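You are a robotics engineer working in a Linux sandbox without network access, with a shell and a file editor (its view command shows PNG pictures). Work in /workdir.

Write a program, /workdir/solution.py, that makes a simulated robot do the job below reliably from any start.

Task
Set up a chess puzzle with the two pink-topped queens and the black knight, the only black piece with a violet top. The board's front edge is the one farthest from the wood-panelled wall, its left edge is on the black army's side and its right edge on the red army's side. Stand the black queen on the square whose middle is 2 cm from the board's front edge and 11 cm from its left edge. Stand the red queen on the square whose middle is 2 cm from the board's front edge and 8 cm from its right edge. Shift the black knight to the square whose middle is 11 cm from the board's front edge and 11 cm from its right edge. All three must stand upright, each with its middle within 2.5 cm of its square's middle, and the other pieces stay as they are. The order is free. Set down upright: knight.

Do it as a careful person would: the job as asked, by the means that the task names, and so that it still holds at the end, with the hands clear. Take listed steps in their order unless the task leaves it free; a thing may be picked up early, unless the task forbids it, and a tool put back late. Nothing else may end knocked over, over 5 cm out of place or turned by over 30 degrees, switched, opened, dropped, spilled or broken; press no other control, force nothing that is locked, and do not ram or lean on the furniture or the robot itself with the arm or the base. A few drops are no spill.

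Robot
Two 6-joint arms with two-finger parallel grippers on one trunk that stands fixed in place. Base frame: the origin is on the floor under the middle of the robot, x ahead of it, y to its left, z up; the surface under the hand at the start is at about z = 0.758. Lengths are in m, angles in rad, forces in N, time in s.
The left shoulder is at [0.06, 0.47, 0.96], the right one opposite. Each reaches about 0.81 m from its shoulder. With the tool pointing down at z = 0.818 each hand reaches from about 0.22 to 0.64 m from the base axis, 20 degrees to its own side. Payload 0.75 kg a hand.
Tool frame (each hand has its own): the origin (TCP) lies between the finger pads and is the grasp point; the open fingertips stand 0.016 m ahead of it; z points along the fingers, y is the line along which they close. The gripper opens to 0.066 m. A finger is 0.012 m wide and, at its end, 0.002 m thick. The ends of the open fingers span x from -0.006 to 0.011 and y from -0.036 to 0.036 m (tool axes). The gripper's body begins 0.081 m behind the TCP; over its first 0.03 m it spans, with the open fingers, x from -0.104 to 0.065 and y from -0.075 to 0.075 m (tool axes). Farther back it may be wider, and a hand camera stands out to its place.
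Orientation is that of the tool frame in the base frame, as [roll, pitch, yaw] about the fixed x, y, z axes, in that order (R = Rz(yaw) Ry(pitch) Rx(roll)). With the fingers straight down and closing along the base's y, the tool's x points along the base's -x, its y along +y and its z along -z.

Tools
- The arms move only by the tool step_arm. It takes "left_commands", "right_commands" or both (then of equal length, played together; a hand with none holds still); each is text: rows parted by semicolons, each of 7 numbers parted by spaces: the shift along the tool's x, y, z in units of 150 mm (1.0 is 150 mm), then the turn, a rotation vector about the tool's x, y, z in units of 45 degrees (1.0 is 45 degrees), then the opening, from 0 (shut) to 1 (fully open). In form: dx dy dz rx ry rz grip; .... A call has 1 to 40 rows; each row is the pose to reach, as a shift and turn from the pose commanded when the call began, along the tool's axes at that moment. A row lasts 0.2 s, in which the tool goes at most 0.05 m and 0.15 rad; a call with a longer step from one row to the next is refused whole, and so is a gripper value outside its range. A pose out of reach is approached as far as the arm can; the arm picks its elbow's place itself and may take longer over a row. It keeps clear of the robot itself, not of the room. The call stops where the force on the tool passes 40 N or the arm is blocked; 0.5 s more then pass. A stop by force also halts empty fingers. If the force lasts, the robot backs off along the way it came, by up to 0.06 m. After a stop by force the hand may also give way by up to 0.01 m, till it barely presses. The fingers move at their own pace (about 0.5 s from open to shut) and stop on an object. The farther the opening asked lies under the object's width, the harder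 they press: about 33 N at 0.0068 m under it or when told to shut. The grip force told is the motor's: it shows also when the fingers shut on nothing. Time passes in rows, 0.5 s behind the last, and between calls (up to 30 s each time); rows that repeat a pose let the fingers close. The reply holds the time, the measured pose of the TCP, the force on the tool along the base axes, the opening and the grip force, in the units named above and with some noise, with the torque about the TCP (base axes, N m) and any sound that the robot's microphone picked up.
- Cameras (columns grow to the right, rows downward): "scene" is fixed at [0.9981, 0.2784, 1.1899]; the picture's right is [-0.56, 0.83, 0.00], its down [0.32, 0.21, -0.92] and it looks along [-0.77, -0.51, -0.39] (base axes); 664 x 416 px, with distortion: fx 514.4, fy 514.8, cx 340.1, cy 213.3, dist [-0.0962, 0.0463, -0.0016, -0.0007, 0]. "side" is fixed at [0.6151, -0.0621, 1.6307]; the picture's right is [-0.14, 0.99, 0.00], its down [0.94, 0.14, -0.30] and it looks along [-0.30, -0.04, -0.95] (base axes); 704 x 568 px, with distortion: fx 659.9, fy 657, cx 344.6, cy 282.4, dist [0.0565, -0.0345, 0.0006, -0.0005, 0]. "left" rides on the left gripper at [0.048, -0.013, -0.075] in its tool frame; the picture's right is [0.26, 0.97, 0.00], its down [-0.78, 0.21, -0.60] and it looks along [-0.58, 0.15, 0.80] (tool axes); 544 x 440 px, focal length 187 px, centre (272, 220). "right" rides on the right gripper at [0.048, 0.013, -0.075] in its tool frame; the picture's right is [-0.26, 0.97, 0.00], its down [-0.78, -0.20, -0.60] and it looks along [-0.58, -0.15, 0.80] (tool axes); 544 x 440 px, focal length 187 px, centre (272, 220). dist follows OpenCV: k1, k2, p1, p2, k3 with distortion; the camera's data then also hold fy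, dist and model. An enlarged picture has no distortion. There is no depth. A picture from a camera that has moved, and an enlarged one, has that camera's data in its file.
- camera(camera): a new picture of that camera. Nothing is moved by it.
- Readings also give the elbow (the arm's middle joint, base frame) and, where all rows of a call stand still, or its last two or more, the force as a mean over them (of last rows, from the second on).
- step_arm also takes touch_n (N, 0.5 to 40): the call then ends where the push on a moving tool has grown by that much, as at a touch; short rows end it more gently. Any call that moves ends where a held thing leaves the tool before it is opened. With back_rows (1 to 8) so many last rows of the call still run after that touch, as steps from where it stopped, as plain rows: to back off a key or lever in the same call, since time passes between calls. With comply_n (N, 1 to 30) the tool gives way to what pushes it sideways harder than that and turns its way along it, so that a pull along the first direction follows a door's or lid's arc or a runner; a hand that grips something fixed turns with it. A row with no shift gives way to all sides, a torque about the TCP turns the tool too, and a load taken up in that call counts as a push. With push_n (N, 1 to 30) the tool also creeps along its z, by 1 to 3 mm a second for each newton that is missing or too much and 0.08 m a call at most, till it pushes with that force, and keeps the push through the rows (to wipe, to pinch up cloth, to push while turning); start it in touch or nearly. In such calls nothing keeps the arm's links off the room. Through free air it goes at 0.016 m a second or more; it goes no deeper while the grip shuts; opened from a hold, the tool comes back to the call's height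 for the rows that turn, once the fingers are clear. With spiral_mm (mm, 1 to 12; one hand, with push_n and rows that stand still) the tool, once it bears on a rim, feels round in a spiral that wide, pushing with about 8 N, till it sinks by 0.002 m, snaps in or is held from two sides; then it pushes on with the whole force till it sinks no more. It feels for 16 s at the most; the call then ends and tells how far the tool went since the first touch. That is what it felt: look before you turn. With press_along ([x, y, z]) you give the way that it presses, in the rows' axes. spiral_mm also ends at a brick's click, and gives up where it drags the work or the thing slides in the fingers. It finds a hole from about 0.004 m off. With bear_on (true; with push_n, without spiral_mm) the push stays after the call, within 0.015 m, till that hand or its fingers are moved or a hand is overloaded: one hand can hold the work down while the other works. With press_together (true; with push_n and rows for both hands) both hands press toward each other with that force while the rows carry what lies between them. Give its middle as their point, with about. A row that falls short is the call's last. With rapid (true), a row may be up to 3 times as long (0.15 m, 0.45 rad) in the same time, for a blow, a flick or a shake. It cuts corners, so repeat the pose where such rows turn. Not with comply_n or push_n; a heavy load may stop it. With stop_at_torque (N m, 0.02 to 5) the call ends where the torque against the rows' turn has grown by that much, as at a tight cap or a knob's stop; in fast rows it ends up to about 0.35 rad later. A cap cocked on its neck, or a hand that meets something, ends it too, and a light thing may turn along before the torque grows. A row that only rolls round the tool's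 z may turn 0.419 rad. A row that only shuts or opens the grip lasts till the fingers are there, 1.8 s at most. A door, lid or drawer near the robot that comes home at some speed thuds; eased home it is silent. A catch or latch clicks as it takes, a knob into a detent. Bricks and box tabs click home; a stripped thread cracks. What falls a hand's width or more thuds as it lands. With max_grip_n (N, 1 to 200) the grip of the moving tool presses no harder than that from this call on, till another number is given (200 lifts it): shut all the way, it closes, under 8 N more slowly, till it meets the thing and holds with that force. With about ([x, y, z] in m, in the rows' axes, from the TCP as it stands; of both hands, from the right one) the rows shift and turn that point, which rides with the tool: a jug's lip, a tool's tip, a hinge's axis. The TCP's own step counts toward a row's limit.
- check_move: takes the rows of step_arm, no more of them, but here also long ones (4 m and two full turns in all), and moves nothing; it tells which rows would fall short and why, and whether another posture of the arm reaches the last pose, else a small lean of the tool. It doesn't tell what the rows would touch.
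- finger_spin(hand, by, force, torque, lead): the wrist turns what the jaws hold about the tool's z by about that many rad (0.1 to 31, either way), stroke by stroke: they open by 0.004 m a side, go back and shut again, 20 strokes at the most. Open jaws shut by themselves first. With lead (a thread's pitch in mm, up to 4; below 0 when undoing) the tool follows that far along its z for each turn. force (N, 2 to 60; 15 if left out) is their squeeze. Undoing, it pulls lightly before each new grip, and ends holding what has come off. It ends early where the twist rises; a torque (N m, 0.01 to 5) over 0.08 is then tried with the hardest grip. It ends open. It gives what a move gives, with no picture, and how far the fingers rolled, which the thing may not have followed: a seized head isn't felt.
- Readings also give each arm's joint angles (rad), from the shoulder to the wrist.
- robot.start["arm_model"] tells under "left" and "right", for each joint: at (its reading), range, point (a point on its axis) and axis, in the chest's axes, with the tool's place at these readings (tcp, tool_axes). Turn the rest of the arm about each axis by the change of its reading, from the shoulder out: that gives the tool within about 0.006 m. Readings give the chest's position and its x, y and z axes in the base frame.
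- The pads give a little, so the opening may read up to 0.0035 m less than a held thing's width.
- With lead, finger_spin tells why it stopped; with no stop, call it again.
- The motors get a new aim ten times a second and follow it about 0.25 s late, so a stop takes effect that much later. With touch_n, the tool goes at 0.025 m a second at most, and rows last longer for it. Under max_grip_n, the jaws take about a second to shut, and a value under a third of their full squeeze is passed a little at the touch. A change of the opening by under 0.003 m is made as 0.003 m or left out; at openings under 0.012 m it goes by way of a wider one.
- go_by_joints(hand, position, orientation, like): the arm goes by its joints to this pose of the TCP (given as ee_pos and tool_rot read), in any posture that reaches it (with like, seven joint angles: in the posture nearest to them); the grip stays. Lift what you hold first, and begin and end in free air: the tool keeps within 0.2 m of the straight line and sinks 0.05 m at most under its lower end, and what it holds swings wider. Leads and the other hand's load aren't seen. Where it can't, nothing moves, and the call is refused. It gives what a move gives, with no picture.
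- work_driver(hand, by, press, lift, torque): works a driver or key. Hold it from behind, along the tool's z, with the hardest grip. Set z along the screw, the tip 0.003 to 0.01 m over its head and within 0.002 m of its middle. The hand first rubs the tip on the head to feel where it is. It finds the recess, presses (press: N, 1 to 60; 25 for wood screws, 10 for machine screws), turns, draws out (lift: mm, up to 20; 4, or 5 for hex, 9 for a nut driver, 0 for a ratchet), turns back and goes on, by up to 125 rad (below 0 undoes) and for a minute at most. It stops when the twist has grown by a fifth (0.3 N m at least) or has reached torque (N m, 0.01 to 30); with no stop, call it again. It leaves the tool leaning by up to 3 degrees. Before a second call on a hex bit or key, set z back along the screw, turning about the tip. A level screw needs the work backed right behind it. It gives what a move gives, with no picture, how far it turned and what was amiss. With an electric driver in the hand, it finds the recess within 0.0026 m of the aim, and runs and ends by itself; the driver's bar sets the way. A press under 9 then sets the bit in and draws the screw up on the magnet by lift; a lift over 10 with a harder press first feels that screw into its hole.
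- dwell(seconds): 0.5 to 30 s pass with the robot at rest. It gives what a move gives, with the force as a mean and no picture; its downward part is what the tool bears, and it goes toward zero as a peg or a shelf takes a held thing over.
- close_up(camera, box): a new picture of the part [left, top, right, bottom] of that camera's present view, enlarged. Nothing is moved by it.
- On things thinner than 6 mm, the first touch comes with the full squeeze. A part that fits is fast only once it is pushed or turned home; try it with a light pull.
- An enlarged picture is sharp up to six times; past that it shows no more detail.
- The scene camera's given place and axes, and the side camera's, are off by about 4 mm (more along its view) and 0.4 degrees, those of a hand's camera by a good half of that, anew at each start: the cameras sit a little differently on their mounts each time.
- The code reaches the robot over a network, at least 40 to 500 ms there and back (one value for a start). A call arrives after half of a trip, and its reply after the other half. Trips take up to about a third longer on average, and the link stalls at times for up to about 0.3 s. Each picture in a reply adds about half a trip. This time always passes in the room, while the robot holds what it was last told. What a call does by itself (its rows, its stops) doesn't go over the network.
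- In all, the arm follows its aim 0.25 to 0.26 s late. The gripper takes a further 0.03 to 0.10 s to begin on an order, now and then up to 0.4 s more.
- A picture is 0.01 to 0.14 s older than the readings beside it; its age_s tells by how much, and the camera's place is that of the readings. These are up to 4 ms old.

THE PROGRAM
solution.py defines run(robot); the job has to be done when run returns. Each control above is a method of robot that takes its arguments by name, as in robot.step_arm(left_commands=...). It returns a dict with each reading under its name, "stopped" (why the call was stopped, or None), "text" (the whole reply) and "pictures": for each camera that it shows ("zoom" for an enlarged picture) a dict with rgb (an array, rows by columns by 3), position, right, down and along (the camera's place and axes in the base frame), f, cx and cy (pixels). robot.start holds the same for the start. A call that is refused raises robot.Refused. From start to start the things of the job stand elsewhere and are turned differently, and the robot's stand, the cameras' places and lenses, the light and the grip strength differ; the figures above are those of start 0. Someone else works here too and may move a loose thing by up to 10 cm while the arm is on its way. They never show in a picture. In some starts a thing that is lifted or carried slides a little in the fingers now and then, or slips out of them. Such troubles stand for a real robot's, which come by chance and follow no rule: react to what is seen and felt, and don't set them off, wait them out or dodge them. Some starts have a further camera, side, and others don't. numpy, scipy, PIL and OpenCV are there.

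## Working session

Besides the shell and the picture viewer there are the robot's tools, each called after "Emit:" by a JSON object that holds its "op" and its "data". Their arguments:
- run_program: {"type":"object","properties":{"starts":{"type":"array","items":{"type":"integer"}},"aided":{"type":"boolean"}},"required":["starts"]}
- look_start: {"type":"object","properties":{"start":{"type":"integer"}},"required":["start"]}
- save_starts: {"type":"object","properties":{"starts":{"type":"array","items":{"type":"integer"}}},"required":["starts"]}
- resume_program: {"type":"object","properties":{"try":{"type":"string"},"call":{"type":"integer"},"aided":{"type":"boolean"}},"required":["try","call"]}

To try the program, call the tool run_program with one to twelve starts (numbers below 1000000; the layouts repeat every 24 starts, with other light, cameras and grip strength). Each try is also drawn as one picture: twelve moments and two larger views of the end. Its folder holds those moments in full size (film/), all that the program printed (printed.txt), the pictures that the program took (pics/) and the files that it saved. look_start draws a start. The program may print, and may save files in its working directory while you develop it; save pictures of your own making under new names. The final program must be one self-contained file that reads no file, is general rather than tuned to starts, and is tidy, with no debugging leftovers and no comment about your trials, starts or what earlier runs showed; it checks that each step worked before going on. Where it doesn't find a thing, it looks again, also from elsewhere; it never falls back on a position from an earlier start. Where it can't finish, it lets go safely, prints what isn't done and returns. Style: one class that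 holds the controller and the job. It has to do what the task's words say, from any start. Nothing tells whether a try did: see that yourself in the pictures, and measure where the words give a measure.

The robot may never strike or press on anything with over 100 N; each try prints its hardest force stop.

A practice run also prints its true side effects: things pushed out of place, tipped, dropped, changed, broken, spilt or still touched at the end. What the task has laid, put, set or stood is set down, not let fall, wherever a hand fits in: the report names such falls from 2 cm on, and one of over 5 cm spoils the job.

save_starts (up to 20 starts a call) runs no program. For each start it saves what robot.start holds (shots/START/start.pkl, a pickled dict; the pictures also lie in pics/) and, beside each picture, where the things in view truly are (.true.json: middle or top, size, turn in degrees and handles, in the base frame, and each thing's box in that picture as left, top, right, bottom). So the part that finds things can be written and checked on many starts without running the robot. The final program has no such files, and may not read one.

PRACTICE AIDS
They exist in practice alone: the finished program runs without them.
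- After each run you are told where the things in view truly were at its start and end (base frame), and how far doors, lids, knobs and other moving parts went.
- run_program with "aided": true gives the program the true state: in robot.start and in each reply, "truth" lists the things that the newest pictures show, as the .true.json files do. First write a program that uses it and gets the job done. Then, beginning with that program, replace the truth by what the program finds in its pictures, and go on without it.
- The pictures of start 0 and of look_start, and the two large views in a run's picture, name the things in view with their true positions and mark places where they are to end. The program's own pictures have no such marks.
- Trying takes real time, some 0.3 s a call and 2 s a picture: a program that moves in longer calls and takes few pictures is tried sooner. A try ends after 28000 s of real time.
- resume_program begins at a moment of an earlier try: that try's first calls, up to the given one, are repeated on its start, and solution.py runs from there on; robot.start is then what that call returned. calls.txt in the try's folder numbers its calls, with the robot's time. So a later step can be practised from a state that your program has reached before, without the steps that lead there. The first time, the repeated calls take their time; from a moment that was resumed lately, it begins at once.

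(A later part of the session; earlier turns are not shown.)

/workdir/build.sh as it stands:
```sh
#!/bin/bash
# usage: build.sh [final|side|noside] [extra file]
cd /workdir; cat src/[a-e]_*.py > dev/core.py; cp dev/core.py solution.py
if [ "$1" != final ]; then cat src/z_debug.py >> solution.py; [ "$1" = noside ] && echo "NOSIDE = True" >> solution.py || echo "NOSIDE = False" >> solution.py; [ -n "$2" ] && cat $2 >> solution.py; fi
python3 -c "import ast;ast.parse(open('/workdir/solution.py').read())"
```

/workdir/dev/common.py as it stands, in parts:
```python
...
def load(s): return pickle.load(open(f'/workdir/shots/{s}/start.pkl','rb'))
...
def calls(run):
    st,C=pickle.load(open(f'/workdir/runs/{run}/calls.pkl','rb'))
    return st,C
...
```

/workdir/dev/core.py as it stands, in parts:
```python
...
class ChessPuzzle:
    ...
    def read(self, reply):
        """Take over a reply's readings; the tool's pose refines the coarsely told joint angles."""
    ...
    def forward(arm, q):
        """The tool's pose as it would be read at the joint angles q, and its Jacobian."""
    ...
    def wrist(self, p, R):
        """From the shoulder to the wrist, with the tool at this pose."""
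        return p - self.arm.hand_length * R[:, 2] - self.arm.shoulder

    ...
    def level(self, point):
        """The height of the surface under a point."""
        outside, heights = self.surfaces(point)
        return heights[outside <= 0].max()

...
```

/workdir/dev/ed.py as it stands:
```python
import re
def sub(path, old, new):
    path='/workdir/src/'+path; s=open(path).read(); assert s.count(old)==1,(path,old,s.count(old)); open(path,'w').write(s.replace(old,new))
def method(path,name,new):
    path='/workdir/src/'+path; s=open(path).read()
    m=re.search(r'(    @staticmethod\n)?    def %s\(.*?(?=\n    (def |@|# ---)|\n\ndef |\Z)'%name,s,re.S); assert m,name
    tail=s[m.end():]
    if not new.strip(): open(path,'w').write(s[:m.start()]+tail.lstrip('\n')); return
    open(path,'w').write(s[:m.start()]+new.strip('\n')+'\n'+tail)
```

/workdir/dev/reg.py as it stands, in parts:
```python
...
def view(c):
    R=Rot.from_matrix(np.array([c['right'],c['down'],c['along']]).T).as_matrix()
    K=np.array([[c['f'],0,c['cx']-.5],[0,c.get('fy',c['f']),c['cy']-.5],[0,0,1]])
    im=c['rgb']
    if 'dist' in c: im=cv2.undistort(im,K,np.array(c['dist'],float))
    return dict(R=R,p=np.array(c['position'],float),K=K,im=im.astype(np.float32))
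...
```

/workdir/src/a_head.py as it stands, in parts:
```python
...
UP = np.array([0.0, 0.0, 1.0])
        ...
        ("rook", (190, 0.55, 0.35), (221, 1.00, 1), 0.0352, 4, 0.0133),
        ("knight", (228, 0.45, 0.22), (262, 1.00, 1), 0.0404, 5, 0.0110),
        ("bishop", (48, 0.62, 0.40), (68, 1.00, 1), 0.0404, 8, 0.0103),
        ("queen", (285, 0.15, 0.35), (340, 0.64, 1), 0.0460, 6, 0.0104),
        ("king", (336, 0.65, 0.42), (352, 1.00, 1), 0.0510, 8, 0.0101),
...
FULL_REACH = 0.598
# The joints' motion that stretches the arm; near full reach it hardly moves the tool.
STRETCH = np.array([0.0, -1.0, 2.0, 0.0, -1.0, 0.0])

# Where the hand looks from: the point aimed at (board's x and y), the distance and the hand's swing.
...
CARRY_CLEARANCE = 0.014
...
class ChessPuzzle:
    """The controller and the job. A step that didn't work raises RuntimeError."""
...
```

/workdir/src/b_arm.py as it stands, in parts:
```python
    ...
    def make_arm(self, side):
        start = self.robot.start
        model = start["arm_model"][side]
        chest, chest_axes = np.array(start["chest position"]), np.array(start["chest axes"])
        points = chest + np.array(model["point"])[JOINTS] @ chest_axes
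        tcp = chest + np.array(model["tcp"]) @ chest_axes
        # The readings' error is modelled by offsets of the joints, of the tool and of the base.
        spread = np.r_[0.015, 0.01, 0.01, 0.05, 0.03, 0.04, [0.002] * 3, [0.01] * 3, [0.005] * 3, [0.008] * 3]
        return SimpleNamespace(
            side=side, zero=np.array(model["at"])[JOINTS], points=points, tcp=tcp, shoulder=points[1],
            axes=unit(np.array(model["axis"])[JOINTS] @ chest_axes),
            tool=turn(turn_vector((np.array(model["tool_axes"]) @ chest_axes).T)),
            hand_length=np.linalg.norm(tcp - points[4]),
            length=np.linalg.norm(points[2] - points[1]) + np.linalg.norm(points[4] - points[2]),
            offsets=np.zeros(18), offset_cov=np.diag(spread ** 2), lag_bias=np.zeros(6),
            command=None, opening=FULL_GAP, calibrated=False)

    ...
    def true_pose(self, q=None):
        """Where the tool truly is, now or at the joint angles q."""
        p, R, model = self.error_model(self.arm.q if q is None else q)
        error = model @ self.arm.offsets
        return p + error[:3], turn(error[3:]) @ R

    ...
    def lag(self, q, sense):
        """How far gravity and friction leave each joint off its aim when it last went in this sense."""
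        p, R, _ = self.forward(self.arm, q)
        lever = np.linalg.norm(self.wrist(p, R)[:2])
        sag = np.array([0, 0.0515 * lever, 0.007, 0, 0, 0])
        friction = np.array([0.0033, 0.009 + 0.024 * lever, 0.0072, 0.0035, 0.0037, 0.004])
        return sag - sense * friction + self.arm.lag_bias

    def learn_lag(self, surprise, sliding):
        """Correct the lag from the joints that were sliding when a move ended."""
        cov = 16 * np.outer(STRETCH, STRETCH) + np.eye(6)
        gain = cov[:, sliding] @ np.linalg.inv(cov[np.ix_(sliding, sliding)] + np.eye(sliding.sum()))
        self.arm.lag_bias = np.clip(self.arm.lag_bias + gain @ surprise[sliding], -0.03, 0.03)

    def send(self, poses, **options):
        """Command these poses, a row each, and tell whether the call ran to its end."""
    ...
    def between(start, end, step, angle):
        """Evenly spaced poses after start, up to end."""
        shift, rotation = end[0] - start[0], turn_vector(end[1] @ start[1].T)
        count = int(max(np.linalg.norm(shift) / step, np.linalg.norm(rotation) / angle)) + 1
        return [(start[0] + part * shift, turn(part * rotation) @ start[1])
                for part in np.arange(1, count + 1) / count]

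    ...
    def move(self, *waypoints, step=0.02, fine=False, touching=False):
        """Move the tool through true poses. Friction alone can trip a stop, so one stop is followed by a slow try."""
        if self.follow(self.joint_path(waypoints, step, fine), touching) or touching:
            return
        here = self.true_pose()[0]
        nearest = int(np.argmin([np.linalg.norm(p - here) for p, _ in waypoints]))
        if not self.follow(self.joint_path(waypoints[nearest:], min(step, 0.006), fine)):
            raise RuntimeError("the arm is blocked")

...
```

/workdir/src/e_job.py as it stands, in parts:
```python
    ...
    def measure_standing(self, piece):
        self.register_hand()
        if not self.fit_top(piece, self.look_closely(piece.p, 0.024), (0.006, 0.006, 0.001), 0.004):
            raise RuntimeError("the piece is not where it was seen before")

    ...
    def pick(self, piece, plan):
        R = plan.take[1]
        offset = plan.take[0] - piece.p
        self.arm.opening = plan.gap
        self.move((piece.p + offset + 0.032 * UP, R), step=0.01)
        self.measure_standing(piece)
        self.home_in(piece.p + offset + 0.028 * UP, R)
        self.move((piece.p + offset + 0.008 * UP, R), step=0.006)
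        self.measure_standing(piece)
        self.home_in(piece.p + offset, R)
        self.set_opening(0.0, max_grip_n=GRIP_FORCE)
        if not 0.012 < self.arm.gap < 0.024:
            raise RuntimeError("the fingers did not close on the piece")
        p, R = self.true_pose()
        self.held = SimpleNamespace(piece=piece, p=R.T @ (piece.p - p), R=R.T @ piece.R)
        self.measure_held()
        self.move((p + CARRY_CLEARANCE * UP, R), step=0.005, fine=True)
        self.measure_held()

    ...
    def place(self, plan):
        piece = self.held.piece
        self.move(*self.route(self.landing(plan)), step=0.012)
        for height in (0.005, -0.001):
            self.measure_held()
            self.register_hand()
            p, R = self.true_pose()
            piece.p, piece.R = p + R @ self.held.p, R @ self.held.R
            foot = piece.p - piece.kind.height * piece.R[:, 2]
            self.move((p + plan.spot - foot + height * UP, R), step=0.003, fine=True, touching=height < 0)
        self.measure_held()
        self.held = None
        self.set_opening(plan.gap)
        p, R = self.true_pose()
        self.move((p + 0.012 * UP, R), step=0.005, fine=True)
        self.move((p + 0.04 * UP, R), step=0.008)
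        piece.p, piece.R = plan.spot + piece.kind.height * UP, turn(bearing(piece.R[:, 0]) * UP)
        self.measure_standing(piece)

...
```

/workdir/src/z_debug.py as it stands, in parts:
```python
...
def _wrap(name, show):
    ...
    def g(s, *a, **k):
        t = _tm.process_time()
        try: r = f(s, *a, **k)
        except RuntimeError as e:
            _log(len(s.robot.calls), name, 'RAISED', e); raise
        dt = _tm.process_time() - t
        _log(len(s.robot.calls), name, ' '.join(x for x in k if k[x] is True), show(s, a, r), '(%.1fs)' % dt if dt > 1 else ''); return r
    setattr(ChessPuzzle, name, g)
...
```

View /workdir/view/s.png

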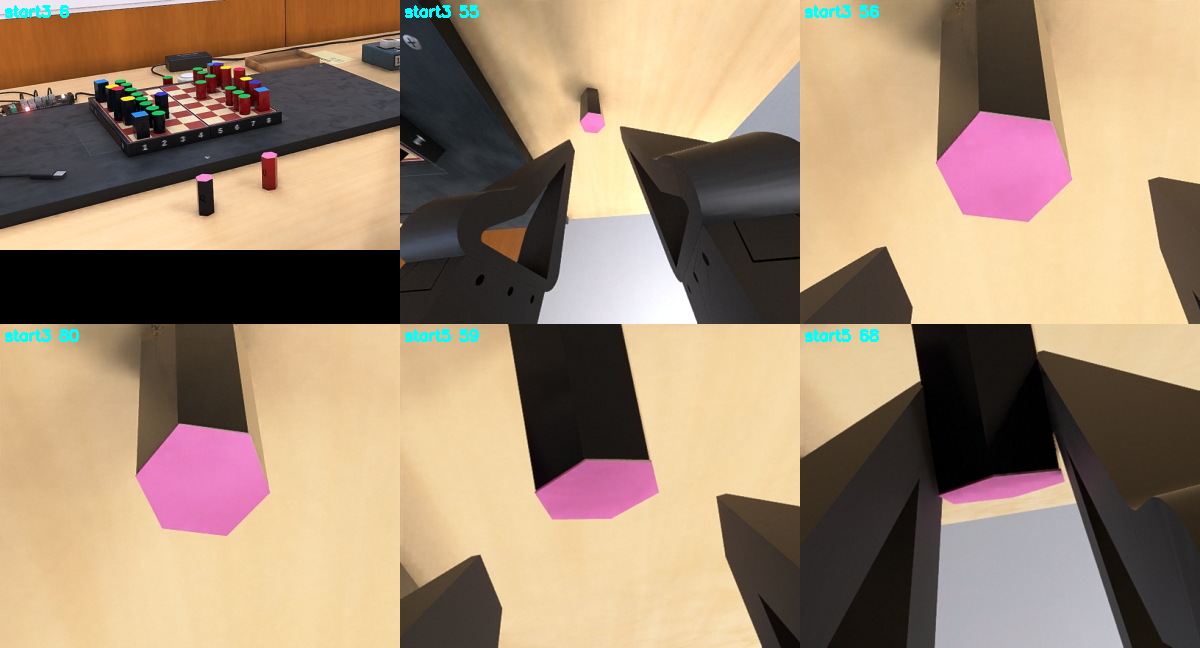

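```bash
cd /workdir && cat > dev/replay.py <<'E'
import sys, types; sys.path.insert(0,'/workdir/dev')
from common import *
class End(Exception): pass
class Fake:
    class Refused(Exception): pass
    def __init__(s,run,upto=None):
        s.start,s.C=calls(run); s.n=0; s.upto=upto or len(s.C); s.truth=s.start.get('truth',[])
    def __getattr__(s,name):
        def call(**k):
            if s.n>=s.upto or s.C[s.n][0]!=name: raise End((s.n,name))
            r=s.C[s.n][2]; s.n+=1; s.truth=r.get('truth',[]); s.last=r
            return dict(r,pictures={n:dict(p,rgb=cv2.imdecode(p['rgb'],1)) for n,p in r['pictures'].items()})
        return call
def module(run=None):
    src=open(f'/workdir/runs/{run}/solution.py' if run else '/workdir/dev/core.py').read().split('# ---- development wrapper')[0]
    m=types.ModuleType('m'); exec(compile(src,'core' if run else '/workdir/dev/core.py','exec'),m.__dict__); return m
def play(m,run,upto=None,cls=None):
    j=(cls or m.ChessPuzzle)(Fake(run,upto))
    try: j.run()
    except End as e: j.ended=e.args[0]
    return j
E
cat > dev/t2.py <<'E'
from replay import *
import copy
out=[];ratio=[]
for run in sys.argv[1:]:
    m=module(run)
    class J(m.ChessPuzzle):
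        def lag(s,q,sense):
            r=super().lag(q,sense); s.L.append((q,sense,r,s.arm.lag_bias.copy())); return r
        def follow(s,path,touching=False):
            s.L=[];q0=s.arm.q; r=super().follow(path,touching)
            if s.arm.side=='right': out.append(dict(run=run,n=s.robot.n,q0=q0,q1=s.arm.q,want=path[-1],sense=s.L[-2][1],aim=path[-1]-s.L[-2][2],ease=path[-1]-s.L[-1][2],bias=s.L[-2][3],touch=touching,rows=len(path),held=bool(s.held),force=s.robot.last['right_force']))
            return r
        def fit_top(s,piece,view,play,slant):
            c=copy.copy(piece)
            if not s.held and abs(s.level(piece.p)-s.board[0][2])<1e-3 and super().fit_top(c,view,(.02,.02,.02),0.004):
                ratio.append((piece.kind.name,(view.p[2]-s.board[0][2]-piece.kind.height)/(view.p[2]-c.p[2])))
            return super().fit_top(piece,view,play,slant)
    print(run,getattr(play(m,run,cls=J),'ended',None))
for k in('knight','queen'): print(k,np.array([r for n,r in ratio if n==k]))
pickle.dump(out,open('/workdir/dev/moves.pkl','wb'))
E
cd dev; time python3 t2.py 007_start{1,2,3,4,5,6}
```

```text
undone []
007_start1 None
undone []
007_start2 None
Looking again: the piece is not where it was seen before.
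undone []
007_start3 None
undone []
007_start4 None
undone []
007_start5 None
undone []
007_start6 None
knight [1.0066 1.0073 1.0069 1.0052 1.0073 1.0081 1.0062 1.0067 1.0071 1.0089 1.0108 1.0056 1.0079 1.0077 1.0103 1.0178 1.0006 1.0093 1.0128 1.0056 1.0004 0.9933 0.9946 1.002 ]
queen [1.038  1.0355 1.0334 1.0363 1.0356 1.036  1.0473 1.0347 1.0432 1.0382 1.0368 1.0346]
real	1m37.232s
user	1m49.406s
sys	0m1.591s
```

```bash
cd /workdir/dev && cat > t3.py <<'E'
from common import *
np.set_printoptions(precision=0,suppress=True,linewidth=220,formatter={'float':lambda x:'%4.0f'%x})
M=pickle.load(open('moves.pkl','rb'))
for m in M:
    if m['run']==sys.argv[1] and int(sys.argv[2])<=m['n']<=int(sys.argv[3]):
        print(m['n'],'r%2d'%m['rows'],'want',(m['want']-m['q0'])*1000,'err',(m['q1']-m['want'])*1000,'q1-aim',(m['q1']-m['aim'])*1000,'bias',m['bias'][:3]*1000,'T'*m['touch'])
E
python3 t3.py 007_start5 24 82; python3 t3.py 007_start1 81 110
```

```text
Traceback (most recent call last):
  File "/workdir/dev/t3.py", line 5, in <module>
    if m['run']==sys.argv[1] and int(sys.argv[2])<=m['n']<=int(sys.argv[3]):
                 ^^^
NameError: name 'sys' is not defined. Did you forget to import 'sys'?
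Traceback (most recent call last):
  File "/workdir/dev/t3.py", line 5, in <module>
    if m['run']==sys.argv[1] and int(sys.argv[2])<=m['n']<=int(sys.argv[3]):
                 ^^^
NameError: name 'sys' is not defined. Did you forget to import 'sys'?
```

```bash
cd /workdir/dev && sed -i '1s/^import pickle/import sys, pickle/' common.py; python3 t3.py 007_start5 24 82; python3 t3.py 007_start1 81 110
```

```text
24 r12 want [-120  254 -231    7 -714  389] err [   0   -3    3  -10    2    8] q1-aim [   3    5    4   -6    9    4] bias [   0    1    1] 
27 r 3 want [  -2   15   20   21  -36  -24] err [  -0    0   -2   12   -0  -14] q1-aim [   3    6    1    4    7   -6] bias [   0   -1    4] 
30 r 2 want [   0    0   19  -12  -28   13] err [  -1   -0   -5    5    4   -2] q1-aim [  -1   28   -3   10   12   -9] bias [   0   -0    2] 
31 r 2 want [   1    0    6   -5   -6    2] err [  -1    0    3   -5   -7    0] q1-aim [  -1   32   -1    2    4   -8] bias [   0    2   -3] 
32 r 5 want [   1   38  -14    6   -7   -1] err [  -1   -6   -3    4    3   -3] q1-aim [  -0    1   12    2    9   -7] bias [   0    0    1] 
35 r 4 want [   1    0   56   -1  -80   -1] err [  -1    1   -3  -10    3    5] q1-aim [  -1   28   -5   -3   11    5] bias [   0   -2   -2] 
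36 r 2 want [   1    0   -0   10    2   -4] err [  -1   -1    4    4   -2   -0] q1-aim [  -1   27    6   -1    1   -0] bias [   0   -1   -5] 
39 r 4 want [   0    0  -68   -5  111    5] err [   0   -1    6   -5   -6    9] q1-aim [   0   28   15   -1   -3    1] bias [   0   -1   -5] 
41 r12 want [ 127   26  -39 -724  358 1295] err [   0    2   -1    4   -1    3] q1-aim [  -3    5   14    5   -3   -1] bias [   0   -4    1] 
44 r 4 want [   1    0   27  -13  -28   23] err [   2   -0   -7   -1    7   -1] q1-aim [  -1   27   -7    2   12   -4] bias [   0   -3    0] 
47 r 4 want [  -2    0   31  -15  -35   24] err [  -1   -0   -3    4    2   -3] q1-aim [   2   30  -11    6   13   -6] bias [   0    1   -8] T
50 r 4 want [   3    0  -45   22   59  -34] err [  -1   -0   15    7  -17   -3] q1-aim [  -4   31   22    3  -13    2] bias [   0    1   -8] 
51 r 6 want [  -2  -61   12   10   18  -27] err [  -1   15  -12    0   10   -2] q1-aim [   2   59   -3   -0    1    1] bias [   0   -8    9] 
54 r20 want [ 175   71  -47  890 -411 -1543] err [   0   -6   15    2   -0   -5] q1-aim [  -2    6    1    1    8   -3] bias [   0    5  -14] 
57 r 2 want [ -10   13   11   75  -21 -103] err [  -1    2   -0   -7    0    7] q1-aim [   3    8   -1   -7    6    7] bias [   1   -1   -0] 
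60 r 2 want [   2    0   14   15  -27  -16] err [   1   -0   -4   -6    9    5] q1-aim [  -3   29   -5   -9   15    8] bias [  -0    0   -1] 
61 r 5 want [  -2   44  -19   17  -17  -19] err [  -1   -4    6   -3   -4    1] q1-aim [   3    7   14   -9    8    7] bias [  -0    4   -6] 
64 r 4 want [   5    0   55   34  -95  -34] err [   0   -0   -1    3   -4   -2] q1-aim [  -3   29   -1   -5    4    4] bias [  -0    0    0] 
65 r 2 want [  -0    0    2   -2    3    1] err [   0    0    3   -1    3    0] q1-aim [   0   29    3   -1    1   -2] bias [   0   -0    0] 
66 r 2 want [  -0    0   -3    1   -3   -0] err [   0   -1   -8   15   -4  -14] q1-aim [   0   27    8    8    3  -13] bias [   0   -1    2] 
69 r 4 want [  -4    0  -74  -45  125   47] err [  -2   -0    6  -10    1   -1] q1-aim [   1   31   16   -2   -0   -3] bias [   0    1   -4] 
71 r18 want [-187 -271  426 -345 -236  484] err [  -0    7   -2   15   -2  -19] q1-aim [   2   54   -1   18    4  -22] bias [  -1   -1    1] 
74 r 3 want [  -3    0   47    3  -94   -5] err [   0   -1   -1  -13    2   11] q1-aim [   3   29   -3   -9    8    7] bias [  -1    3   -2] 
77 r 4 want [  -1    0   50  -11  -91   11] err [   0   -0   -3   19    5  -24] q1-aim [  -1   30   -6   30   12  -36] bias [  -1    4   -3] T
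80 r 4 want [   2    0 -106   -9  216    9] err [   1   -1    3    4   -2   -3] q1-aim [  -3   30   15   15   -3  -16] bias [  -1    4   -3] 
81 r 5 want [  -4  -75   97   13 -131  -14] err [  -2    3   -2   17   -0  -19] q1-aim [   0   52   -2   23    5  -25] bias [  -1    3    1] 
82 r14 want [ 319  129 -174    2  466 -339] err [   0   -6    1    1    2   -7] q1-aim [  -1    5   -2    2    7    1] bias [   2    5   -3] 
85 r 3 want [  -1   14   17   -1  -29   36] err [   0   -1   -3    3    3    1] q1-aim [   2    7   -5    0    8   -3] bias [   2    2   -2] 
88 r 3 want [   1    0   20   -4  -32    1] err [  -1   -0   -1    1    3   -1] q1-aim [   1   29   -6    1   10   -5] bias [   2    2   -5] 
89 r 5 want [   1   42   -4   -0  -26    0] err [  -1   -5    5    2   -5   -2] q1-aim [   1    4   13   -1    4   -1] bias [   2    3   -6] 
92 r 3 want [   2    0   38   -4  -62    5] err [   0    1   -9    2    3   -1] q1-aim [  -2   26   -7    3    8   -5] bias [   2   -1    3] 
93 r 2 want [  -0    0    8   -2   -2    1] err [  -0   -1    5   -0   -5    4] q1-aim [   2   28   -1    0    3    1] bias [   2    3   -6] 
96 r 4 want [  -1    0  -53    2   90   -4] err [   1   -0    3    4   -4   -4] q1-aim [   2   27   16   -2   -8    3] bias [   2   -0   -0] 
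98 r19 want [-353  -81   19   -8   34 -139] err [  -2    0   -2   -0    5   -3] q1-aim [   3    3   15    3   -2    2] bias [   2   -2    3] 
101 r 5 want [   3    0   35   -1  -60    5] err [   1    0   -8   -1    5    5] q1-aim [  -2   25   -8    2    9    1] bias [   1   -1    1] 
104 r 4 want [  -0    0   30   -0  -35    0] err [   0   -7    2   -1    1   -1] q1-aim [   1   22   -6   -1   10    1] bias [   1    3   -7] T
107 r 4 want [  -0    0  -45    2   72   -3] err [   1    0    9    1   -7   -3] q1-aim [   2   29   15   -4   -5    3] bias [   1    3   -7] 
108 r 5 want [  -0  -58   -4   -2   31    6] err [   0    3   -3   -1    0    1] q1-aim [   1   49   13    1   -4   -2] bias [   1   -2    2] 
```

```bash
cd /workdir/dev && cat > t4.py <<'E'
from replay import *
np.set_printoptions(precision=1,suppress=True,linewidth=220)
M=pickle.load(open('moves.pkl','rb')); m=module(); j=m.ChessPuzzle(Fake(M[0]['run']))
A=lambda k:np.array([x[k] for x in M])
q0,q1,aim,sense,rows,run,ease=map(A,['q0','q1','aim','sense','rows','run','ease'])
lever=np.array([np.linalg.norm(j.wrist(*j.forward(j.arm,q)[:2])[:2]) for q in q1])
for k in range(6):
    for sg in(1,-1):
        for nm,sel in(('short',rows<=6),('long',rows>6)):
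            g=(sense[:,k]==sg)&(np.abs(q1-q0)[:,k]>0.006)&~A('touch')&sel&(lever>0.4)
            y=(q1-aim)[g,k]*1000
            print(k,sg,nm,g.sum(),'mean %.1f sd %.1f'%(y.mean(),y.std()),'slope %.0f'%np.polyfit(lever[g],y,1)[0],'runs',np.array([np.median(y[run[g]==r]) for r in np.unique(run)]),'by sh sense',np.array([np.median(y[sense[g,1]==s]) if (sense[g,1]==s).any() else np.nan for s in(-1,0,1)]))
print(lever.mean())
E
python3 t4.py 2>/dev/null
```

```text
0 1 short 15 mean -2.3 sd 1.3 slope 49 runs [-3.  -3.9 -1.6 -2.3 -3.1 -1.6] by sh sense [-2.8  0.1 -2.7]
0 1 long 53 mean -2.2 sd 1.6 slope -2 runs [-2.4 -0.5 -2.9 -1.9 -2.7 -3.3] by sh sense [-2.1  nan -2.5]
0 -1 short 7 mean 2.1 sd 0.8 slope -13 runs [nan 1.5 3.7 1.7 1.8 2.5] by sh sense [nan 1.3 2.5]
0 -1 long 62 mean 2.8 sd 1.5 slope -11 runs [3.  2.9 3.3 2.4 3.2 1.9] by sh sense [3.1 nan 2.8]
1 1 short 40 mean 5.6 sd 3.5 slope 11 runs [6.6 7.3 5.7 5.1 6.5 2. ] by sh sense [nan nan 5.9]
1 1 long 81 mean 5.2 sd 3.1 slope 25 runs [5.7 6.6 5.9 4.1 5.4 3.6] by sh sense [nan nan 5.1]
1 -1 short 23 mean 51.3 sd 3.2 slope 62 runs [51.2 50.  52.9 50.  52.4 49.3] by sh sense [50.2  nan  nan]
1 -1 long 28 mean 47.0 sd 4.8 slope 91 runs [47.2 45.5 50.1 47.2 54.4 47.7] by sh sense [47.3  nan  nan]
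2 1 short 98 mean -1.5 sd 4.5 slope 26 runs [-4.2 -0.7 -3.3 -0.9 -0.8 -1.2] by sh sense [ 1.  -3.   1.3]
2 1 long 48 mean 0.0 sd 4.2 slope 15 runs [-2.1  0.3 -2.1  0.2  3.1  2.8] by sh sense [-1.3  nan  1.1]
2 -1 short 68 mean 13.9 sd 5.7 slope -16 runs [15.4 11.7 17.5 10.8 14.7 16.1] by sh sense [11.4 15.7 13.5]
2 -1 long 57 mean 11.9 sd 4.7 slope -19 runs [13.1  9.8  9.  11.1 13.4 17.6] by sh sense [10.9  nan 12. ]
3 1 short 58 mean -2.3 sd 4.8 slope -31 runs [-3.5 -0.8 -2.9 -4.6 -1.6 -2.7] by sh sense [-1.  -1.6 -3.4]
3 1 long 51 mean -3.6 sd 2.4 slope -15 runs [-3.1 -4.  -2.3 -4.  -1.8 -2.8] by sh sense [-2.2  nan -4. ]
3 -1 short 39 mean 0.1 sd 3.8 slope -5 runs [-1.8 -2.2  0.3  0.7  1.9  0.6] by sh sense [ 0.2  0.3 -0.5]
3 -1 long 35 mean 2.7 sd 3.3 slope 35 runs [2.2 2.9 3.1 1.6 5.  1.2] by sh sense [1.5 nan 2.7]
4 1 short 72 mean -3.6 sd 4.4 slope 25 runs [-5.3 -4.9 -4.8 -2.5 -0.8 -6.1] by sh sense [-3.2 -5.2 -0.4]
4 1 long 57 mean -0.9 sd 3.1 slope -5 runs [-1.7  0.7  1.  -2.7 -0.2 -4.5] by sh sense [-0.1  nan -0.4]
4 -1 short 107 mean 5.7 sd 3.9 slope 1 runs [7.7 4.8 6.3 5.6 4.7 4.8] by sh sense [4.  5.8 5.3]
4 -1 long 57 mean 5.3 sd 3.5 slope 31 runs [5.6 5.  5.6 5.3 6.7 2. ] by sh sense [2.9 nan 6.3]
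5 1 short 48 mean -1.8 sd 3.8 slope -27 runs [-1.1  0.6 -4.3 -2.5 -3.5 -1.7] by sh sense [-3.7 -0.1 -1.4]
5 1 long 44 mean -3.1 sd 3.7 slope 20 runs [-3.2 -3.6 -4.  -2.1 -3.9 -2.2] by sh sense [-2.6  nan -3.2]
5 -1 short 67 mean 2.0 sd 4.4 slope 33 runs [3.3 1.3 2.6 0.7 4.2 1.7] by sh sense [-0.3  2.   3.3]
5 -1 long 64 mean 3.6 sd 2.8 slope -14 runs [4.4 5.3 2.4 5.2 2.8 2.8] by sh sense [5.2 nan 3.7]
0.5194632727341222
```

```bash
cd /workdir/dev && cat >> t4.py <<'E'
print('----')
np.set_printoptions(precision=2)
res=np.array([q1[i]-aim[i]-j.lag(q1[i],sense[i]) for i in range(len(M))])*1000
sl=(np.abs(q1-q0)>0.005)&(sense!=0)&~A('touch')[:,None]
for a in range(6):
    print([round(np.corrcoef(res[sl[:,a]&sl[:,b],a],res[sl[:,a]&sl[:,b],b])[0,1],2).item() for b in range(6)], 'auto',[round(np.corrcoef(res[d:][sl[d:,a]&sl[:-d,a],a],res[:-d][sl[d:,a]&sl[:-d,a],a])[0,1],2).item() for d in (1,2,3)])
al=sl.all(1); X=np.array([j.forward(j.arm,q1[i])[2]@res[i] for i in np.where(al)[0]]); print(al.sum(),X.mean(0),X.std(0))
E
python3 t4.py 2>/dev/null | sed -n '/----/,$p'
```

```text
----
[1.0, -0.1, 0.13, -0.2, -0.12, 0.43] auto [0.13, -0.07, -0.19]
[-0.1, 1.0, -0.52, 0.19, 0.34, -0.19] auto [0.06, 0.1, -0.01]
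[0.13, -0.52, 1.0, -0.01, -0.75, 0.08] auto [0.15, 0.05, 0.05]
[-0.2, 0.19, -0.01, 1.0, -0.01, -0.78] auto [-0.01, 0.3, -0.06]
[-0.12, 0.34, -0.75, -0.01, 1.0, -0.05] auto [-0.03, 0.06, -0.02]
[0.43, -0.19, 0.08, -0.78, -0.05, 1.0] auto [0.02, 0.06, 0.05]
95 [-0.45 -0.06  0.31 -0.75  0.09  0.79] [0.86 0.86 1.51 2.33 2.94 2.57]
```

```bash
cd /workdir && python3 - <<'E'
import sys; sys.path.insert(0,'/workdir/dev')
from ed import *
method('b_arm.py','learn_lag','')
sub('b_arm.py',' + self.arm.lag_bias\n','\n\n')
sub('b_arm.py',' lag_bias=np.zeros(6),','')
sub('b_arm.py','sag = np.array([0, 0.0515 * lever, 0.007, 0, 0, 0])','sag = np.array([0, 0.052 * lever, 0.006, 0, 0.001, 0])')
sub('b_arm.py','[0.0033, 0.009 + 0.024 * lever, 0.0072, 0.0035, 0.0037, 0.004]','[0.0026, 0.0095 + 0.024 * lever, 0.007, 0.003, 0.004, 0.003]')
sub('a_head.py','''# The joints' motion that stretches the arm; near full reach it hardly moves the tool.
STRETCH = np.array([0.0, -1.0, 2.0, 0.0, -1.0, 0.0])
''','')
sub('a_head.py','5, 0.0110)','5, 0.0111)'); sub('a_head.py','6, 0.0104)','6, 0.01075)')
method('b_arm.py','follow','''
    def follow(self, path):
        """Take the joints along a path, aiming past it by their lag; at its end they are eased."""
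        arm = self.arm
        sense, settled, aims = np.zeros(6), arm.q, []
        for q in path:
            going = np.abs(q - settled) > 0.0008
            sense, settled = np.where(going, np.sign(q - settled), sense), np.where(going, q, settled)
            if not aims:
                aims.append(arm.q - self.lag(arm.q, sense))
            aims.append(q - self.lag(q, sense))
        aims += [aims[-1], path[-1] - self.lag(path[-1], 0.3 * sense)]
        poses = [arm.command]
        for aim in aims:
            poses += self.between(poses[-1], self.forward(arm, aim)[:2], 0.045, 0.14)
        return all(self.send(poses[first:first + 40]) for first in range(1, len(poses), 40))
''')
sub('b_arm.py','step, fine), touching) or touching','step, fine)) or touching')
method('b_arm.py','home_in','''
    def home_in(self, p, R):
        """Bring the tool the last few millimetres to p, most closely along the line that the fingers close on."""
        for _ in range(4):
            miss = (self.true_pose()[0] - p) @ R
            if (np.abs(miss) < [0.0018, 0.001, 0.0018]).all():
                return
            self.move((p, R), step=0.005, fine=np.linalg.norm(miss) < 0.005)
''')
sub('e_job.py','(0.006, 0.006, 0.001), 0.004)','(0.006, 0.006, 0.002), 0.004)')
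sub('e_job.py','self.move((p + CARRY_CLEARANCE * UP, R), step=0.005, fine=True)','self.move((p + CARRY_CLEARANCE * UP, R), step=0.005)')
sub('e_job.py','''        self.move((p + 0.012 * UP, R), step=0.005, fine=True)
        self.move((p + 0.04 * UP, R), step=0.008)''','''        self.move((p + 0.04 * UP, R), step=0.006)''')
sub('z_debug.py',"if k[x] is True)","if k[x] is True or k[x] is np.True_)")
E
./build.sh noside
```

```text
(no output)
```

Emit:
{"op": "run_program", "data": {"starts": [7,8,9,10,12,14,17,19], "aided": true}}

```text
start 7: the program ran to its end; ended at 191 s after 123 calls; force stops 0; side effects: none; picture: runs/008_start7/film.png
truly, at the start (base frame, m): chess knight middle [0.639, -0.147, 0.798], turned -123.0 degrees; chess square e5 top [0.615, -0.213, 0.778], turned -135.0 degrees; chess queen middle [0.483, 0.028, 0.763], turned -178.0 degrees; chess square h4 top [0.577, -0.13, 0.778], turned -135.0 degrees; chess queen middle [0.424, -0.03, 0.763], turned -42.0 degrees; chess square h6 top [0.536, -0.174, 0.778], turned -135.0 degrees; chess king middle [0.554, -0.273, 0.803], turned -93.0 degrees; chess bishop middle [0.535, -0.253, 0.798], turned -49.0 degrees; chess bishop middle [0.595, -0.314, 0.798], turned -77.0 degrees; chess knight middle [0.516, -0.237, 0.798], turned -105.0 degrees; chess knight middle [0.618, -0.334, 0.798], turned -77.0 degrees; chess rook middle [0.497, -0.217, 0.795], turned -136.0 degrees; chess pawn middle [0.556, -0.231, 0.793], turned -80.0 degrees; chess rook middle [0.635, -0.352, 0.795], turned -49.0 degrees; chess pawn middle [0.616, -0.291, 0.793], turned -65.0 degrees; chess pawn middle [0.535, -0.212, 0.793], turned 175.0 degrees
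truly, at the end (base frame, m): chess knight middle [0.618, -0.212, 0.798], turned -93.0 degrees; chess square e5 top [0.615, -0.213, 0.778], turned -135.0 degrees; chess queen middle [0.578, -0.128, 0.801], turned 152.0 degrees; chess square h4 top [0.577, -0.13, 0.778], turned -135.0 degrees; chess queen middle [0.536, -0.173, 0.801], turned -59.0 degrees; chess square h6 top [0.536, -0.174, 0.778], turned -135.0 degrees; chess rook middle [0.497, -0.217, 0.795], turned -136.0 degrees; chess knight middle [0.516, -0.237, 0.798], turned -105.0 degrees; chess bishop middle [0.535, -0.253, 0.798], turned -49.0 degrees; chess pawn middle [0.519, -0.194, 0.793], turned -143.0 degrees; chess pawn middle [0.535, -0.212, 0.793], turned 175.0 degrees; chess king middle [0.554, -0.273, 0.803], turned -93.0 degrees; chess pawn middle [0.556, -0.231, 0.793], turned -80.0 degrees; chess bishop middle [0.595, -0.314, 0.798], turned -77.0 degrees
truly, parts that move: chess board half turns from 0 (shut) to 180 (open) degrees: 0 at the start, 0 to 0 on the way, -0 at the end
undone []

start 8: the program ran to its end; ended at 208 s after 124 calls; force stops 0; side effects: none; picture: runs/008_start8/film.png
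truly, at the start (base frame, m): chess knight middle [0.603, -0.182, 0.798], turned -123.0 degrees; chess square e5 top [0.58, -0.249, 0.778], turned -135.0 degrees; chess queen middle [0.458, -0.013, 0.763], turned 45.0 degrees; chess square h4 top [0.541, -0.166, 0.778], turned -135.0 degrees; chess queen middle [0.373, -0.079, 0.763], turned 38.0 degrees; chess square h6 top [0.501, -0.209, 0.778], turned -135.0 degrees; chess knight middle [0.48, -0.272, 0.798], turned -105.0 degrees; chess king middle [0.519, -0.308, 0.803], turned -93.0 degrees; chess bishop middle [0.5, -0.288, 0.798], turned -49.0 degrees; chess rook middle [0.461, -0.252, 0.795], turned -136.0 degrees; chess pawn middle [0.5, -0.247, 0.793], turned 175.0 degrees; chess pawn middle [0.483, -0.23, 0.793], turned -143.0 degrees; chess pawn middle [0.52, -0.267, 0.793], turned -80.0 degrees; chess bishop middle [0.56, -0.349, 0.798], turned -77.0 degrees; chess knight middle [0.582, -0.369, 0.798], turned -77.0 degrees; chess pawn middle [0.58, -0.327, 0.793], turned -65.0 degrees
truly, at the end (base frame, m): chess knight middle [0.583, -0.249, 0.798], turned -88.0 degrees; chess square e5 top [0.58, -0.249, 0.778], turned -135.0 degrees; chess queen middle [0.541, -0.165, 0.801], turned 34.0 degrees; chess square h4 top [0.541, -0.166, 0.778], turned -135.0 degrees; chess queen middle [0.501, -0.208, 0.801], turned 56.0 degrees; chess square h6 top [0.501, -0.209, 0.778], turned -135.0 degrees; chess rook middle [0.461, -0.252, 0.795], turned -136.0 degrees; chess knight middle [0.48, -0.272, 0.798], turned -105.0 degrees; chess pawn middle [0.483, -0.23, 0.793], turned -143.0 degrees; chess bishop middle [0.5, -0.288, 0.798], turned -49.0 degrees; chess pawn middle [0.5, -0.247, 0.793],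 turned 175.0 degrees; chess king middle [0.519, -0.308, 0.803], turned -93.0 degrees; chess pawn middle [0.52, -0.267, 0.793], turned -80.0 degrees; chess bishop middle [0.56, -0.349, 0.798], turned -77.0 degrees
truly, parts that move: chess board half turns from 0 (shut) to 180 (open) degrees: 0 at the start, 0 to 0 on the way, -0 at the end
undone []

start 9: the program ran to its end; ended at 178 s after 122 calls; force stops 0; side effects: none; picture: runs/008_start9/film.png
truly, at the start (base frame, m): chess knight middle [0.639, -0.147, 0.798], turned -123.0 degrees; chess square e5 top [0.615, -0.213, 0.778], turned -135.0 degrees; chess queen middle [0.534, 0.021, 0.763], turned 172.0 degrees; chess square h4 top [0.577, -0.13, 0.778], turned -135.0 degrees; chess queen middle [0.395, -0.09, 0.763], turned 87.0 degrees; chess square h6 top [0.536, -0.174, 0.778], turned -135.0 degrees; chess king middle [0.554, -0.273, 0.803], turned -93.0 degrees; chess bishop middle [0.535, -0.253, 0.798], turned -49.0 degrees; chess bishop middle [0.595, -0.314, 0.798], turned -77.0 degrees; chess knight middle [0.516, -0.237, 0.798], turned -105.0 degrees; chess knight middle [0.618, -0.334, 0.798], turned -77.0 degrees; chess rook middle [0.497, -0.217, 0.795], turned -136.0 degrees; chess rook middle [0.635, -0.352, 0.795], turned -49.0 degrees; chess pawn middle [0.556, -0.231, 0.793], turned -80.0 degrees; chess pawn middle [0.616, -0.291, 0.793], turned -65.0 degrees; chess pawn middle [0.535, -0.212, 0.793], turned 175.0 degrees
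truly, at the end (base frame, m): chess knight middle [0.617, -0.213, 0.798], turned -88.0 degrees; chess square e5 top [0.615, -0.213, 0.778], turned -135.0 degrees; chess queen middle [0.577, -0.128, 0.801], turned 155.0 degrees; chess square h4 top [0.577, -0.13, 0.778], turned -135.0 degrees; chess queen middle [0.536, -0.174, 0.801], turned 116.0 degrees; chess square h6 top [0.536, -0.174, 0.778], turned -135.0 degrees; chess rook middle [0.497, -0.217, 0.795], turned -136.0 degrees; chess knight middle [0.516, -0.237, 0.798], turned -105.0 degrees; chess pawn middle [0.519, -0.194, 0.793], turned -143.0 degrees; chess bishop middle [0.535, -0.253, 0.798], turned -49.0 degrees; chess pawn middle [0.535, -0.212, 0.793], turned 175.0 degrees; chess king middle [0.554, -0.273, 0.803], turned -93.0 degrees; chess pawn middle [0.556, -0.231, 0.793], turned -80.0 degrees; chess bishop middle [0.595, -0.314, 0.798], turned -77.0 degrees
truly, parts that move: chess board half turns from 0 (shut) to 180 (open) degrees: 0 at the start, 0 to 0 on the way, -0 at the end
undone []

start 10: the program ran to its end; ended at 217 s after 122 calls; force stops 0; side effects: none; picture: runs/008_start10/film.png
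truly, at the start (base frame, m): chess knight middle [0.639, -0.147, 0.798], turned -123.0 degrees; chess square e5 top [0.615, -0.213, 0.778], turned -135.0 degrees; chess queen middle [0.476, 0.045, 0.763], turned -118.0 degrees; chess square h4 top [0.577, -0.13, 0.778], turned -135.0 degrees; chess queen middle [0.368, -0.081, 0.763], turned 166.0 degrees; chess square h6 top [0.536, -0.174, 0.778], turned -135.0 degrees; chess rook middle [0.497, -0.217, 0.795], turned -136.0 degrees; chess knight middle [0.516, -0.237, 0.798], turned -105.0 degrees; chess pawn middle [0.519, -0.194, 0.793], turned -143.0 degrees; chess bishop middle [0.535, -0.253, 0.798], turned -49.0 degrees; chess pawn middle [0.535, -0.212, 0.793], turned 175.0 degrees; chess king middle [0.554, -0.273, 0.803], turned -93.0 degrees; chess pawn middle [0.556, -0.231, 0.793], turned -80.0 degrees; chess bishop middle [0.595, -0.314, 0.798], turned -77.0 degrees; chess board middle [0.593, -0.257, 0.769], turned -135.0 degrees; chess pawn middle [0.618, -0.253, 0.793], turned -141.0 degrees
truly, at the end (base frame, m): chess knight middle [0.619, -0.213, 0.798], turned -94.0 degrees; chess square e5 top [0.615, -0.213, 0.778], turned -135.0 degrees; chess queen middle [0.575, -0.13, 0.801], turned -148.0 degrees; chess square h4 top [0.577, -0.13, 0.778], turned -135.0 degrees; chess queen middle [0.537, -0.173, 0.801], turned 176.0 degrees; chess square h6 top [0.536, -0.174, 0.778], turned -135.0 degrees; chess rook middle [0.497, -0.217, 0.795], turned -136.0 degrees; chess knight middle [0.516, -0.237, 0.798], turned -105.0 degrees; chess pawn middle [0.519, -0.194, 0.793], turned -143.0 degrees; chess bishop middle [0.535, -0.253, 0.798], turned -49.0 degrees; chess pawn middle [0.535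, -0.212, 0.793], turned 175.0 degrees; chess king middle [0.554, -0.273, 0.803], turned -93.0 degrees; chess pawn middle [0.556, -0.231, 0.793], turned -80.0 degrees
truly, parts that move: chess board half turns from 0 (shut) to 180 (open) degrees: 0 at the start, 0 to 0 on the way, -0 at the end
undone []

start 12: the program ran to its end; ended at 286 s after 172 calls; force stops 0; side effects: none; picture: runs/008_start12/film.png
truly, at the start (base frame, m): chess knight middle [0.622, -0.156, 0.798], turned 79.0 degrees; chess square e5 top [0.615, -0.213, 0.778], turned -135.0 degrees; chess queen middle [0.516, 0.034, 0.763], turned 54.0 degrees; chess square h4 top [0.577, -0.13, 0.778], turned -135.0 degrees; chess queen middle [0.387, -0.107, 0.763], turned -179.0 degrees; chess square h6 top [0.536, -0.174, 0.778], turned -135.0 degrees; chess king middle [0.554, -0.273, 0.803], turned -93.0 degrees; chess bishop middle [0.535, -0.253, 0.798], turned -49.0 degrees; chess knight middle [0.516, -0.237, 0.798], turned -105.0 degrees; chess bishop middle [0.595, -0.314, 0.798], turned -77.0 degrees; chess rook middle [0.497, -0.217, 0.795], turned -136.0 degrees; chess knight middle [0.618, -0.334, 0.798], turned -77.0 degrees; chess pawn middle [0.556, -0.231, 0.793], turned -80.0 degrees; chess rook middle [0.635, -0.352, 0.795], turned -49.0 degrees; chess pawn middle [0.535, -0.212, 0.793], turned 175.0 degrees; chess pawn middle [0.616, -0.291, 0.793], turned -65.0 degrees
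truly, at the end (base frame, m): chess knight middle [0.614, -0.214, 0.798], turned 114.0 degrees; chess square e5 top [0.615, -0.213, 0.778], turned -135.0 degrees; chess queen middle [0.576, -0.131, 0.801], turned 37.0 degrees; chess square h4 top [0.577, -0.13, 0.778], turned -135.0 degrees; chess queen middle [0.387, -0.107, 0.763], turned -179.0 degrees; chess square h6 top [0.536, -0.174, 0.778], turned -135.0 degrees; chess rook middle [0.497, -0.217, 0.795], turned -136.0 degrees; chess knight middle [0.516, -0.237, 0.798], turned -105.0 degrees; chess pawn middle [0.519, -0.194, 0.793], turned -143.0 degrees; chess bishop middle [0.535, -0.253, 0.798], turned -49.0 degrees; chess pawn middle [0.535, -0.212, 0.793], turned 175.0 degrees; chess king middle [0.554, -0.273, 0.803], turned -93.0 degrees; chess pawn middle [0.556, -0.231, 0.793], turned -80.0 degrees; chess bishop middle [0.595, -0.314, 0.798], turned -77.0 degrees
truly, parts that move: chess board half turns from 0 (shut) to 180 (open) degrees: 0 at the start, 0 to 0 on the way, -0 at the end
undone ['red queen']

start 14: the program ran to its end; ended at 198 s after 122 calls; force stops 0; side effects: none; picture: runs/008_start14/film.png
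truly, at the start (base frame, m): chess knight middle [0.622, -0.152, 0.798], turned 102.0 degrees; chess square e5 top [0.615, -0.213, 0.778], turned -135.0 degrees; chess queen middle [0.509, 0.004, 0.763], turned -56.0 degrees; chess square h4 top [0.577, -0.13, 0.778], turned -135.0 degrees; chess queen middle [0.39, -0.098, 0.763], turned 62.0 degrees; chess square h6 top [0.536, -0.174, 0.778], turned -135.0 degrees; chess knight middle [0.516, -0.237, 0.798], turned -105.0 degrees; chess bishop middle [0.535, -0.253, 0.798], turned -49.0 degrees; chess king middle [0.554, -0.273, 0.803], turned -93.0 degrees; chess rook middle [0.497, -0.217, 0.795], turned -136.0 degrees; chess pawn middle [0.535, -0.212, 0.793], turned 175.0 degrees; chess pawn middle [0.519, -0.194, 0.793], turned -143.0 degrees; chess pawn middle [0.556, -0.231, 0.793], turned -80.0 degrees; chess bishop middle [0.595, -0.314, 0.798], turned -77.0 degrees; chess knight middle [0.618, -0.334, 0.798], turned -77.0 degrees; chess pawn middle [0.616, -0.291, 0.793], turned -65.0 degrees
truly, at the end (base frame, m): chess knight middle [0.613, -0.215, 0.798], turned 149.0 degrees; chess square e5 top [0.615, -0.213, 0.778], turned -135.0 degrees; chess queen middle [0.578, -0.13, 0.801], turned -84.0 degrees; chess square h4 top [0.577, -0.13, 0.778], turned -135.0 degrees; chess queen middle [0.536, -0.174, 0.801], turned 56.0 degrees; chess square h6 top [0.536, -0.174, 0.778], turned -135.0 degrees; chess rook middle [0.497, -0.217, 0.795], turned -136.0 degrees; chess knight middle [0.516, -0.237, 0.798], turned -105.0 degrees; chess pawn middle [0.519, -0.194, 0.793], turned -143.0 degrees; chess bishop middle [0.535, -0.253, 0.798], turned -49.0 degrees; chess pawn middle [0.535, -0.212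, 0.793], turned 175.0 degrees; chess king middle [0.554, -0.273, 0.803], turned -93.0 degrees; chess pawn middle [0.556, -0.231, 0.793], turned -80.0 degrees; chess bishop middle [0.595, -0.314, 0.798], turned -77.0 degrees
truly, parts that move: chess board half turns from 0 (shut) to 180 (open) degrees: 0 at the start, 0 to 0 on the way, -0 at the end
undone []

start 17: the program ran to its end; ended at 188 s after 123 calls; force stops 0; side effects: none; picture: runs/008_start17/film.png
truly, at the start (base frame, m): chess knight middle [0.599, -0.202, 0.798], turned -58.0 degrees; chess square e5 top [0.58, -0.249, 0.778], turned -135.0 degrees; chess queen middle [0.453, -0.005, 0.763], turned -8.0 degrees; chess square h4 top [0.541, -0.166, 0.778], turned -135.0 degrees; chess queen middle [0.373, -0.092, 0.763], turned -87.0 degrees; chess square h6 top [0.501, -0.209, 0.778], turned -135.0 degrees; chess knight middle [0.48, -0.272, 0.798], turned -105.0 degrees; chess king middle [0.519, -0.308, 0.803], turned -93.0 degrees; chess bishop middle [0.5, -0.288, 0.798], turned -49.0 degrees; chess rook middle [0.461, -0.252, 0.795], turned -136.0 degrees; chess pawn middle [0.5, -0.247, 0.793], turned 175.0 degrees; chess pawn middle [0.52, -0.267, 0.793], turned -80.0 degrees; chess bishop middle [0.56, -0.349, 0.798], turned -77.0 degrees; chess pawn middle [0.483, -0.23, 0.793], turned -143.0 degrees; chess knight middle [0.582, -0.369, 0.798], turned -77.0 degrees; chess pawn middle [0.58, -0.327, 0.793], turned -65.0 degrees
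truly, at the end (base frame, m): chess knight middle [0.58, -0.249, 0.798], turned -27.0 degrees; chess square e5 top [0.58, -0.249, 0.778], turned -135.0 degrees; chess queen middle [0.54, -0.164, 0.801], turned -26.0 degrees; chess square h4 top [0.541, -0.166, 0.778], turned -135.0 degrees; chess queen middle [0.503, -0.208, 0.801], turned -64.0 degrees; chess square h6 top [0.501, -0.209, 0.778], turned -135.0 degrees; chess rook middle [0.461, -0.252, 0.795], turned -136.0 degrees; chess knight middle [0.48, -0.272, 0.798], turned -105.0 degrees; chess pawn middle [0.483, -0.23, 0.793], turned -143.0 degrees; chess bishop middle [0.5, -0.288, 0.798], turned -49.0 degrees; chess pawn middle [0.5, -0.247, 0.793], turned 175.0 degrees; chess king middle [0.519, -0.308, 0.803], turned -93.0 degrees; chess pawn middle [0.52, -0.267, 0.793], turned -80.0 degrees; chess bishop middle [0.56, -0.349, 0.798], turned -77.0 degrees; chess board middle [0.558, -0.293, 0.769], turned -135.0 degrees; chess pawn middle [0.583, -0.288, 0.793], turned -141.0 degrees
truly, parts that move: chess board half turns from 0 (shut) to 180 (open) degrees: 0 at the start, 0 to 0 on the way, -0 at the end
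undone []

start 19: the program ran to its end; ended at 310 s after 173 calls; force stops 0; side effects: none; picture: runs/008_start19/film.png
truly, at the start (base frame, m): chess knight middle [0.639, -0.147, 0.798], turned -123.0 degrees; chess square e5 top [0.615, -0.213, 0.778], turned -135.0 degrees; chess queen middle [0.517, 0.04, 0.763], turned 156.0 degrees; chess square h4 top [0.577, -0.13, 0.778], turned -135.0 degrees; chess queen middle [0.375, -0.083, 0.763], turned -151.0 degrees; chess square h6 top [0.536, -0.174, 0.778], turned -135.0 degrees; chess rook middle [0.497, -0.217, 0.795], turned -136.0 degrees; chess knight middle [0.516, -0.237, 0.798], turned -105.0 degrees; chess pawn middle [0.519, -0.194, 0.793], turned -143.0 degrees; chess bishop middle [0.535, -0.253, 0.798], turned -49.0 degrees; chess pawn middle [0.535, -0.212, 0.793], turned 175.0 degrees; chess king middle [0.554, -0.273, 0.803], turned -93.0 degrees; chess pawn middle [0.556, -0.231, 0.793], turned -80.0 degrees; chess bishop middle [0.595, -0.314, 0.798], turned -77.0 degrees; chess board middle [0.593, -0.257, 0.769], turned -135.0 degrees; chess pawn middle [0.618, -0.253, 0.793], turned -141.0 degrees
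truly, at the end (base frame, m): chess knight middle [0.617, -0.214, 0.798], turned -88.0 degrees; chess square e5 top [0.615, -0.213, 0.778], turned -135.0 degrees; chess queen middle [0.577, -0.129, 0.801], turned 157.0 degrees; chess square h4 top [0.577, -0.13, 0.778], turned -135.0 degrees; chess queen middle [0.375, -0.083, 0.763], turned -151.0 degrees; chess square h6 top [0.536, -0.174, 0.778], turned -135.0 degrees; chess rook middle [0.497, -0.217, 0.795], turned -136.0 degrees; chess knight middle [0.516, -0.237, 0.798], turned -105.0 degrees; chess bishop middle [0.535, -0.253, 0.798], turned -49.0 degrees; chess pawn middle [0.519, -0.194, 0.793], turned -143.0 degrees; chess king middle [0.554, -0.273, 0.803], turned -93.0 degrees; chess pawn middle [0.535, -0.212, 0.793], turned 175.0 degrees; chess pawn middle [0.556, -0.231, 0.793], turned -80.0 degrees; chess bishop middle [0.595, -0.314, 0.798], turned -77.0 degrees
truly, parts that move: chess board half turns from 0 (shut) to 180 (open) degrees: 0 at the start, 0 to 0 on the way, -0 at the end
undone ['red queen']
```

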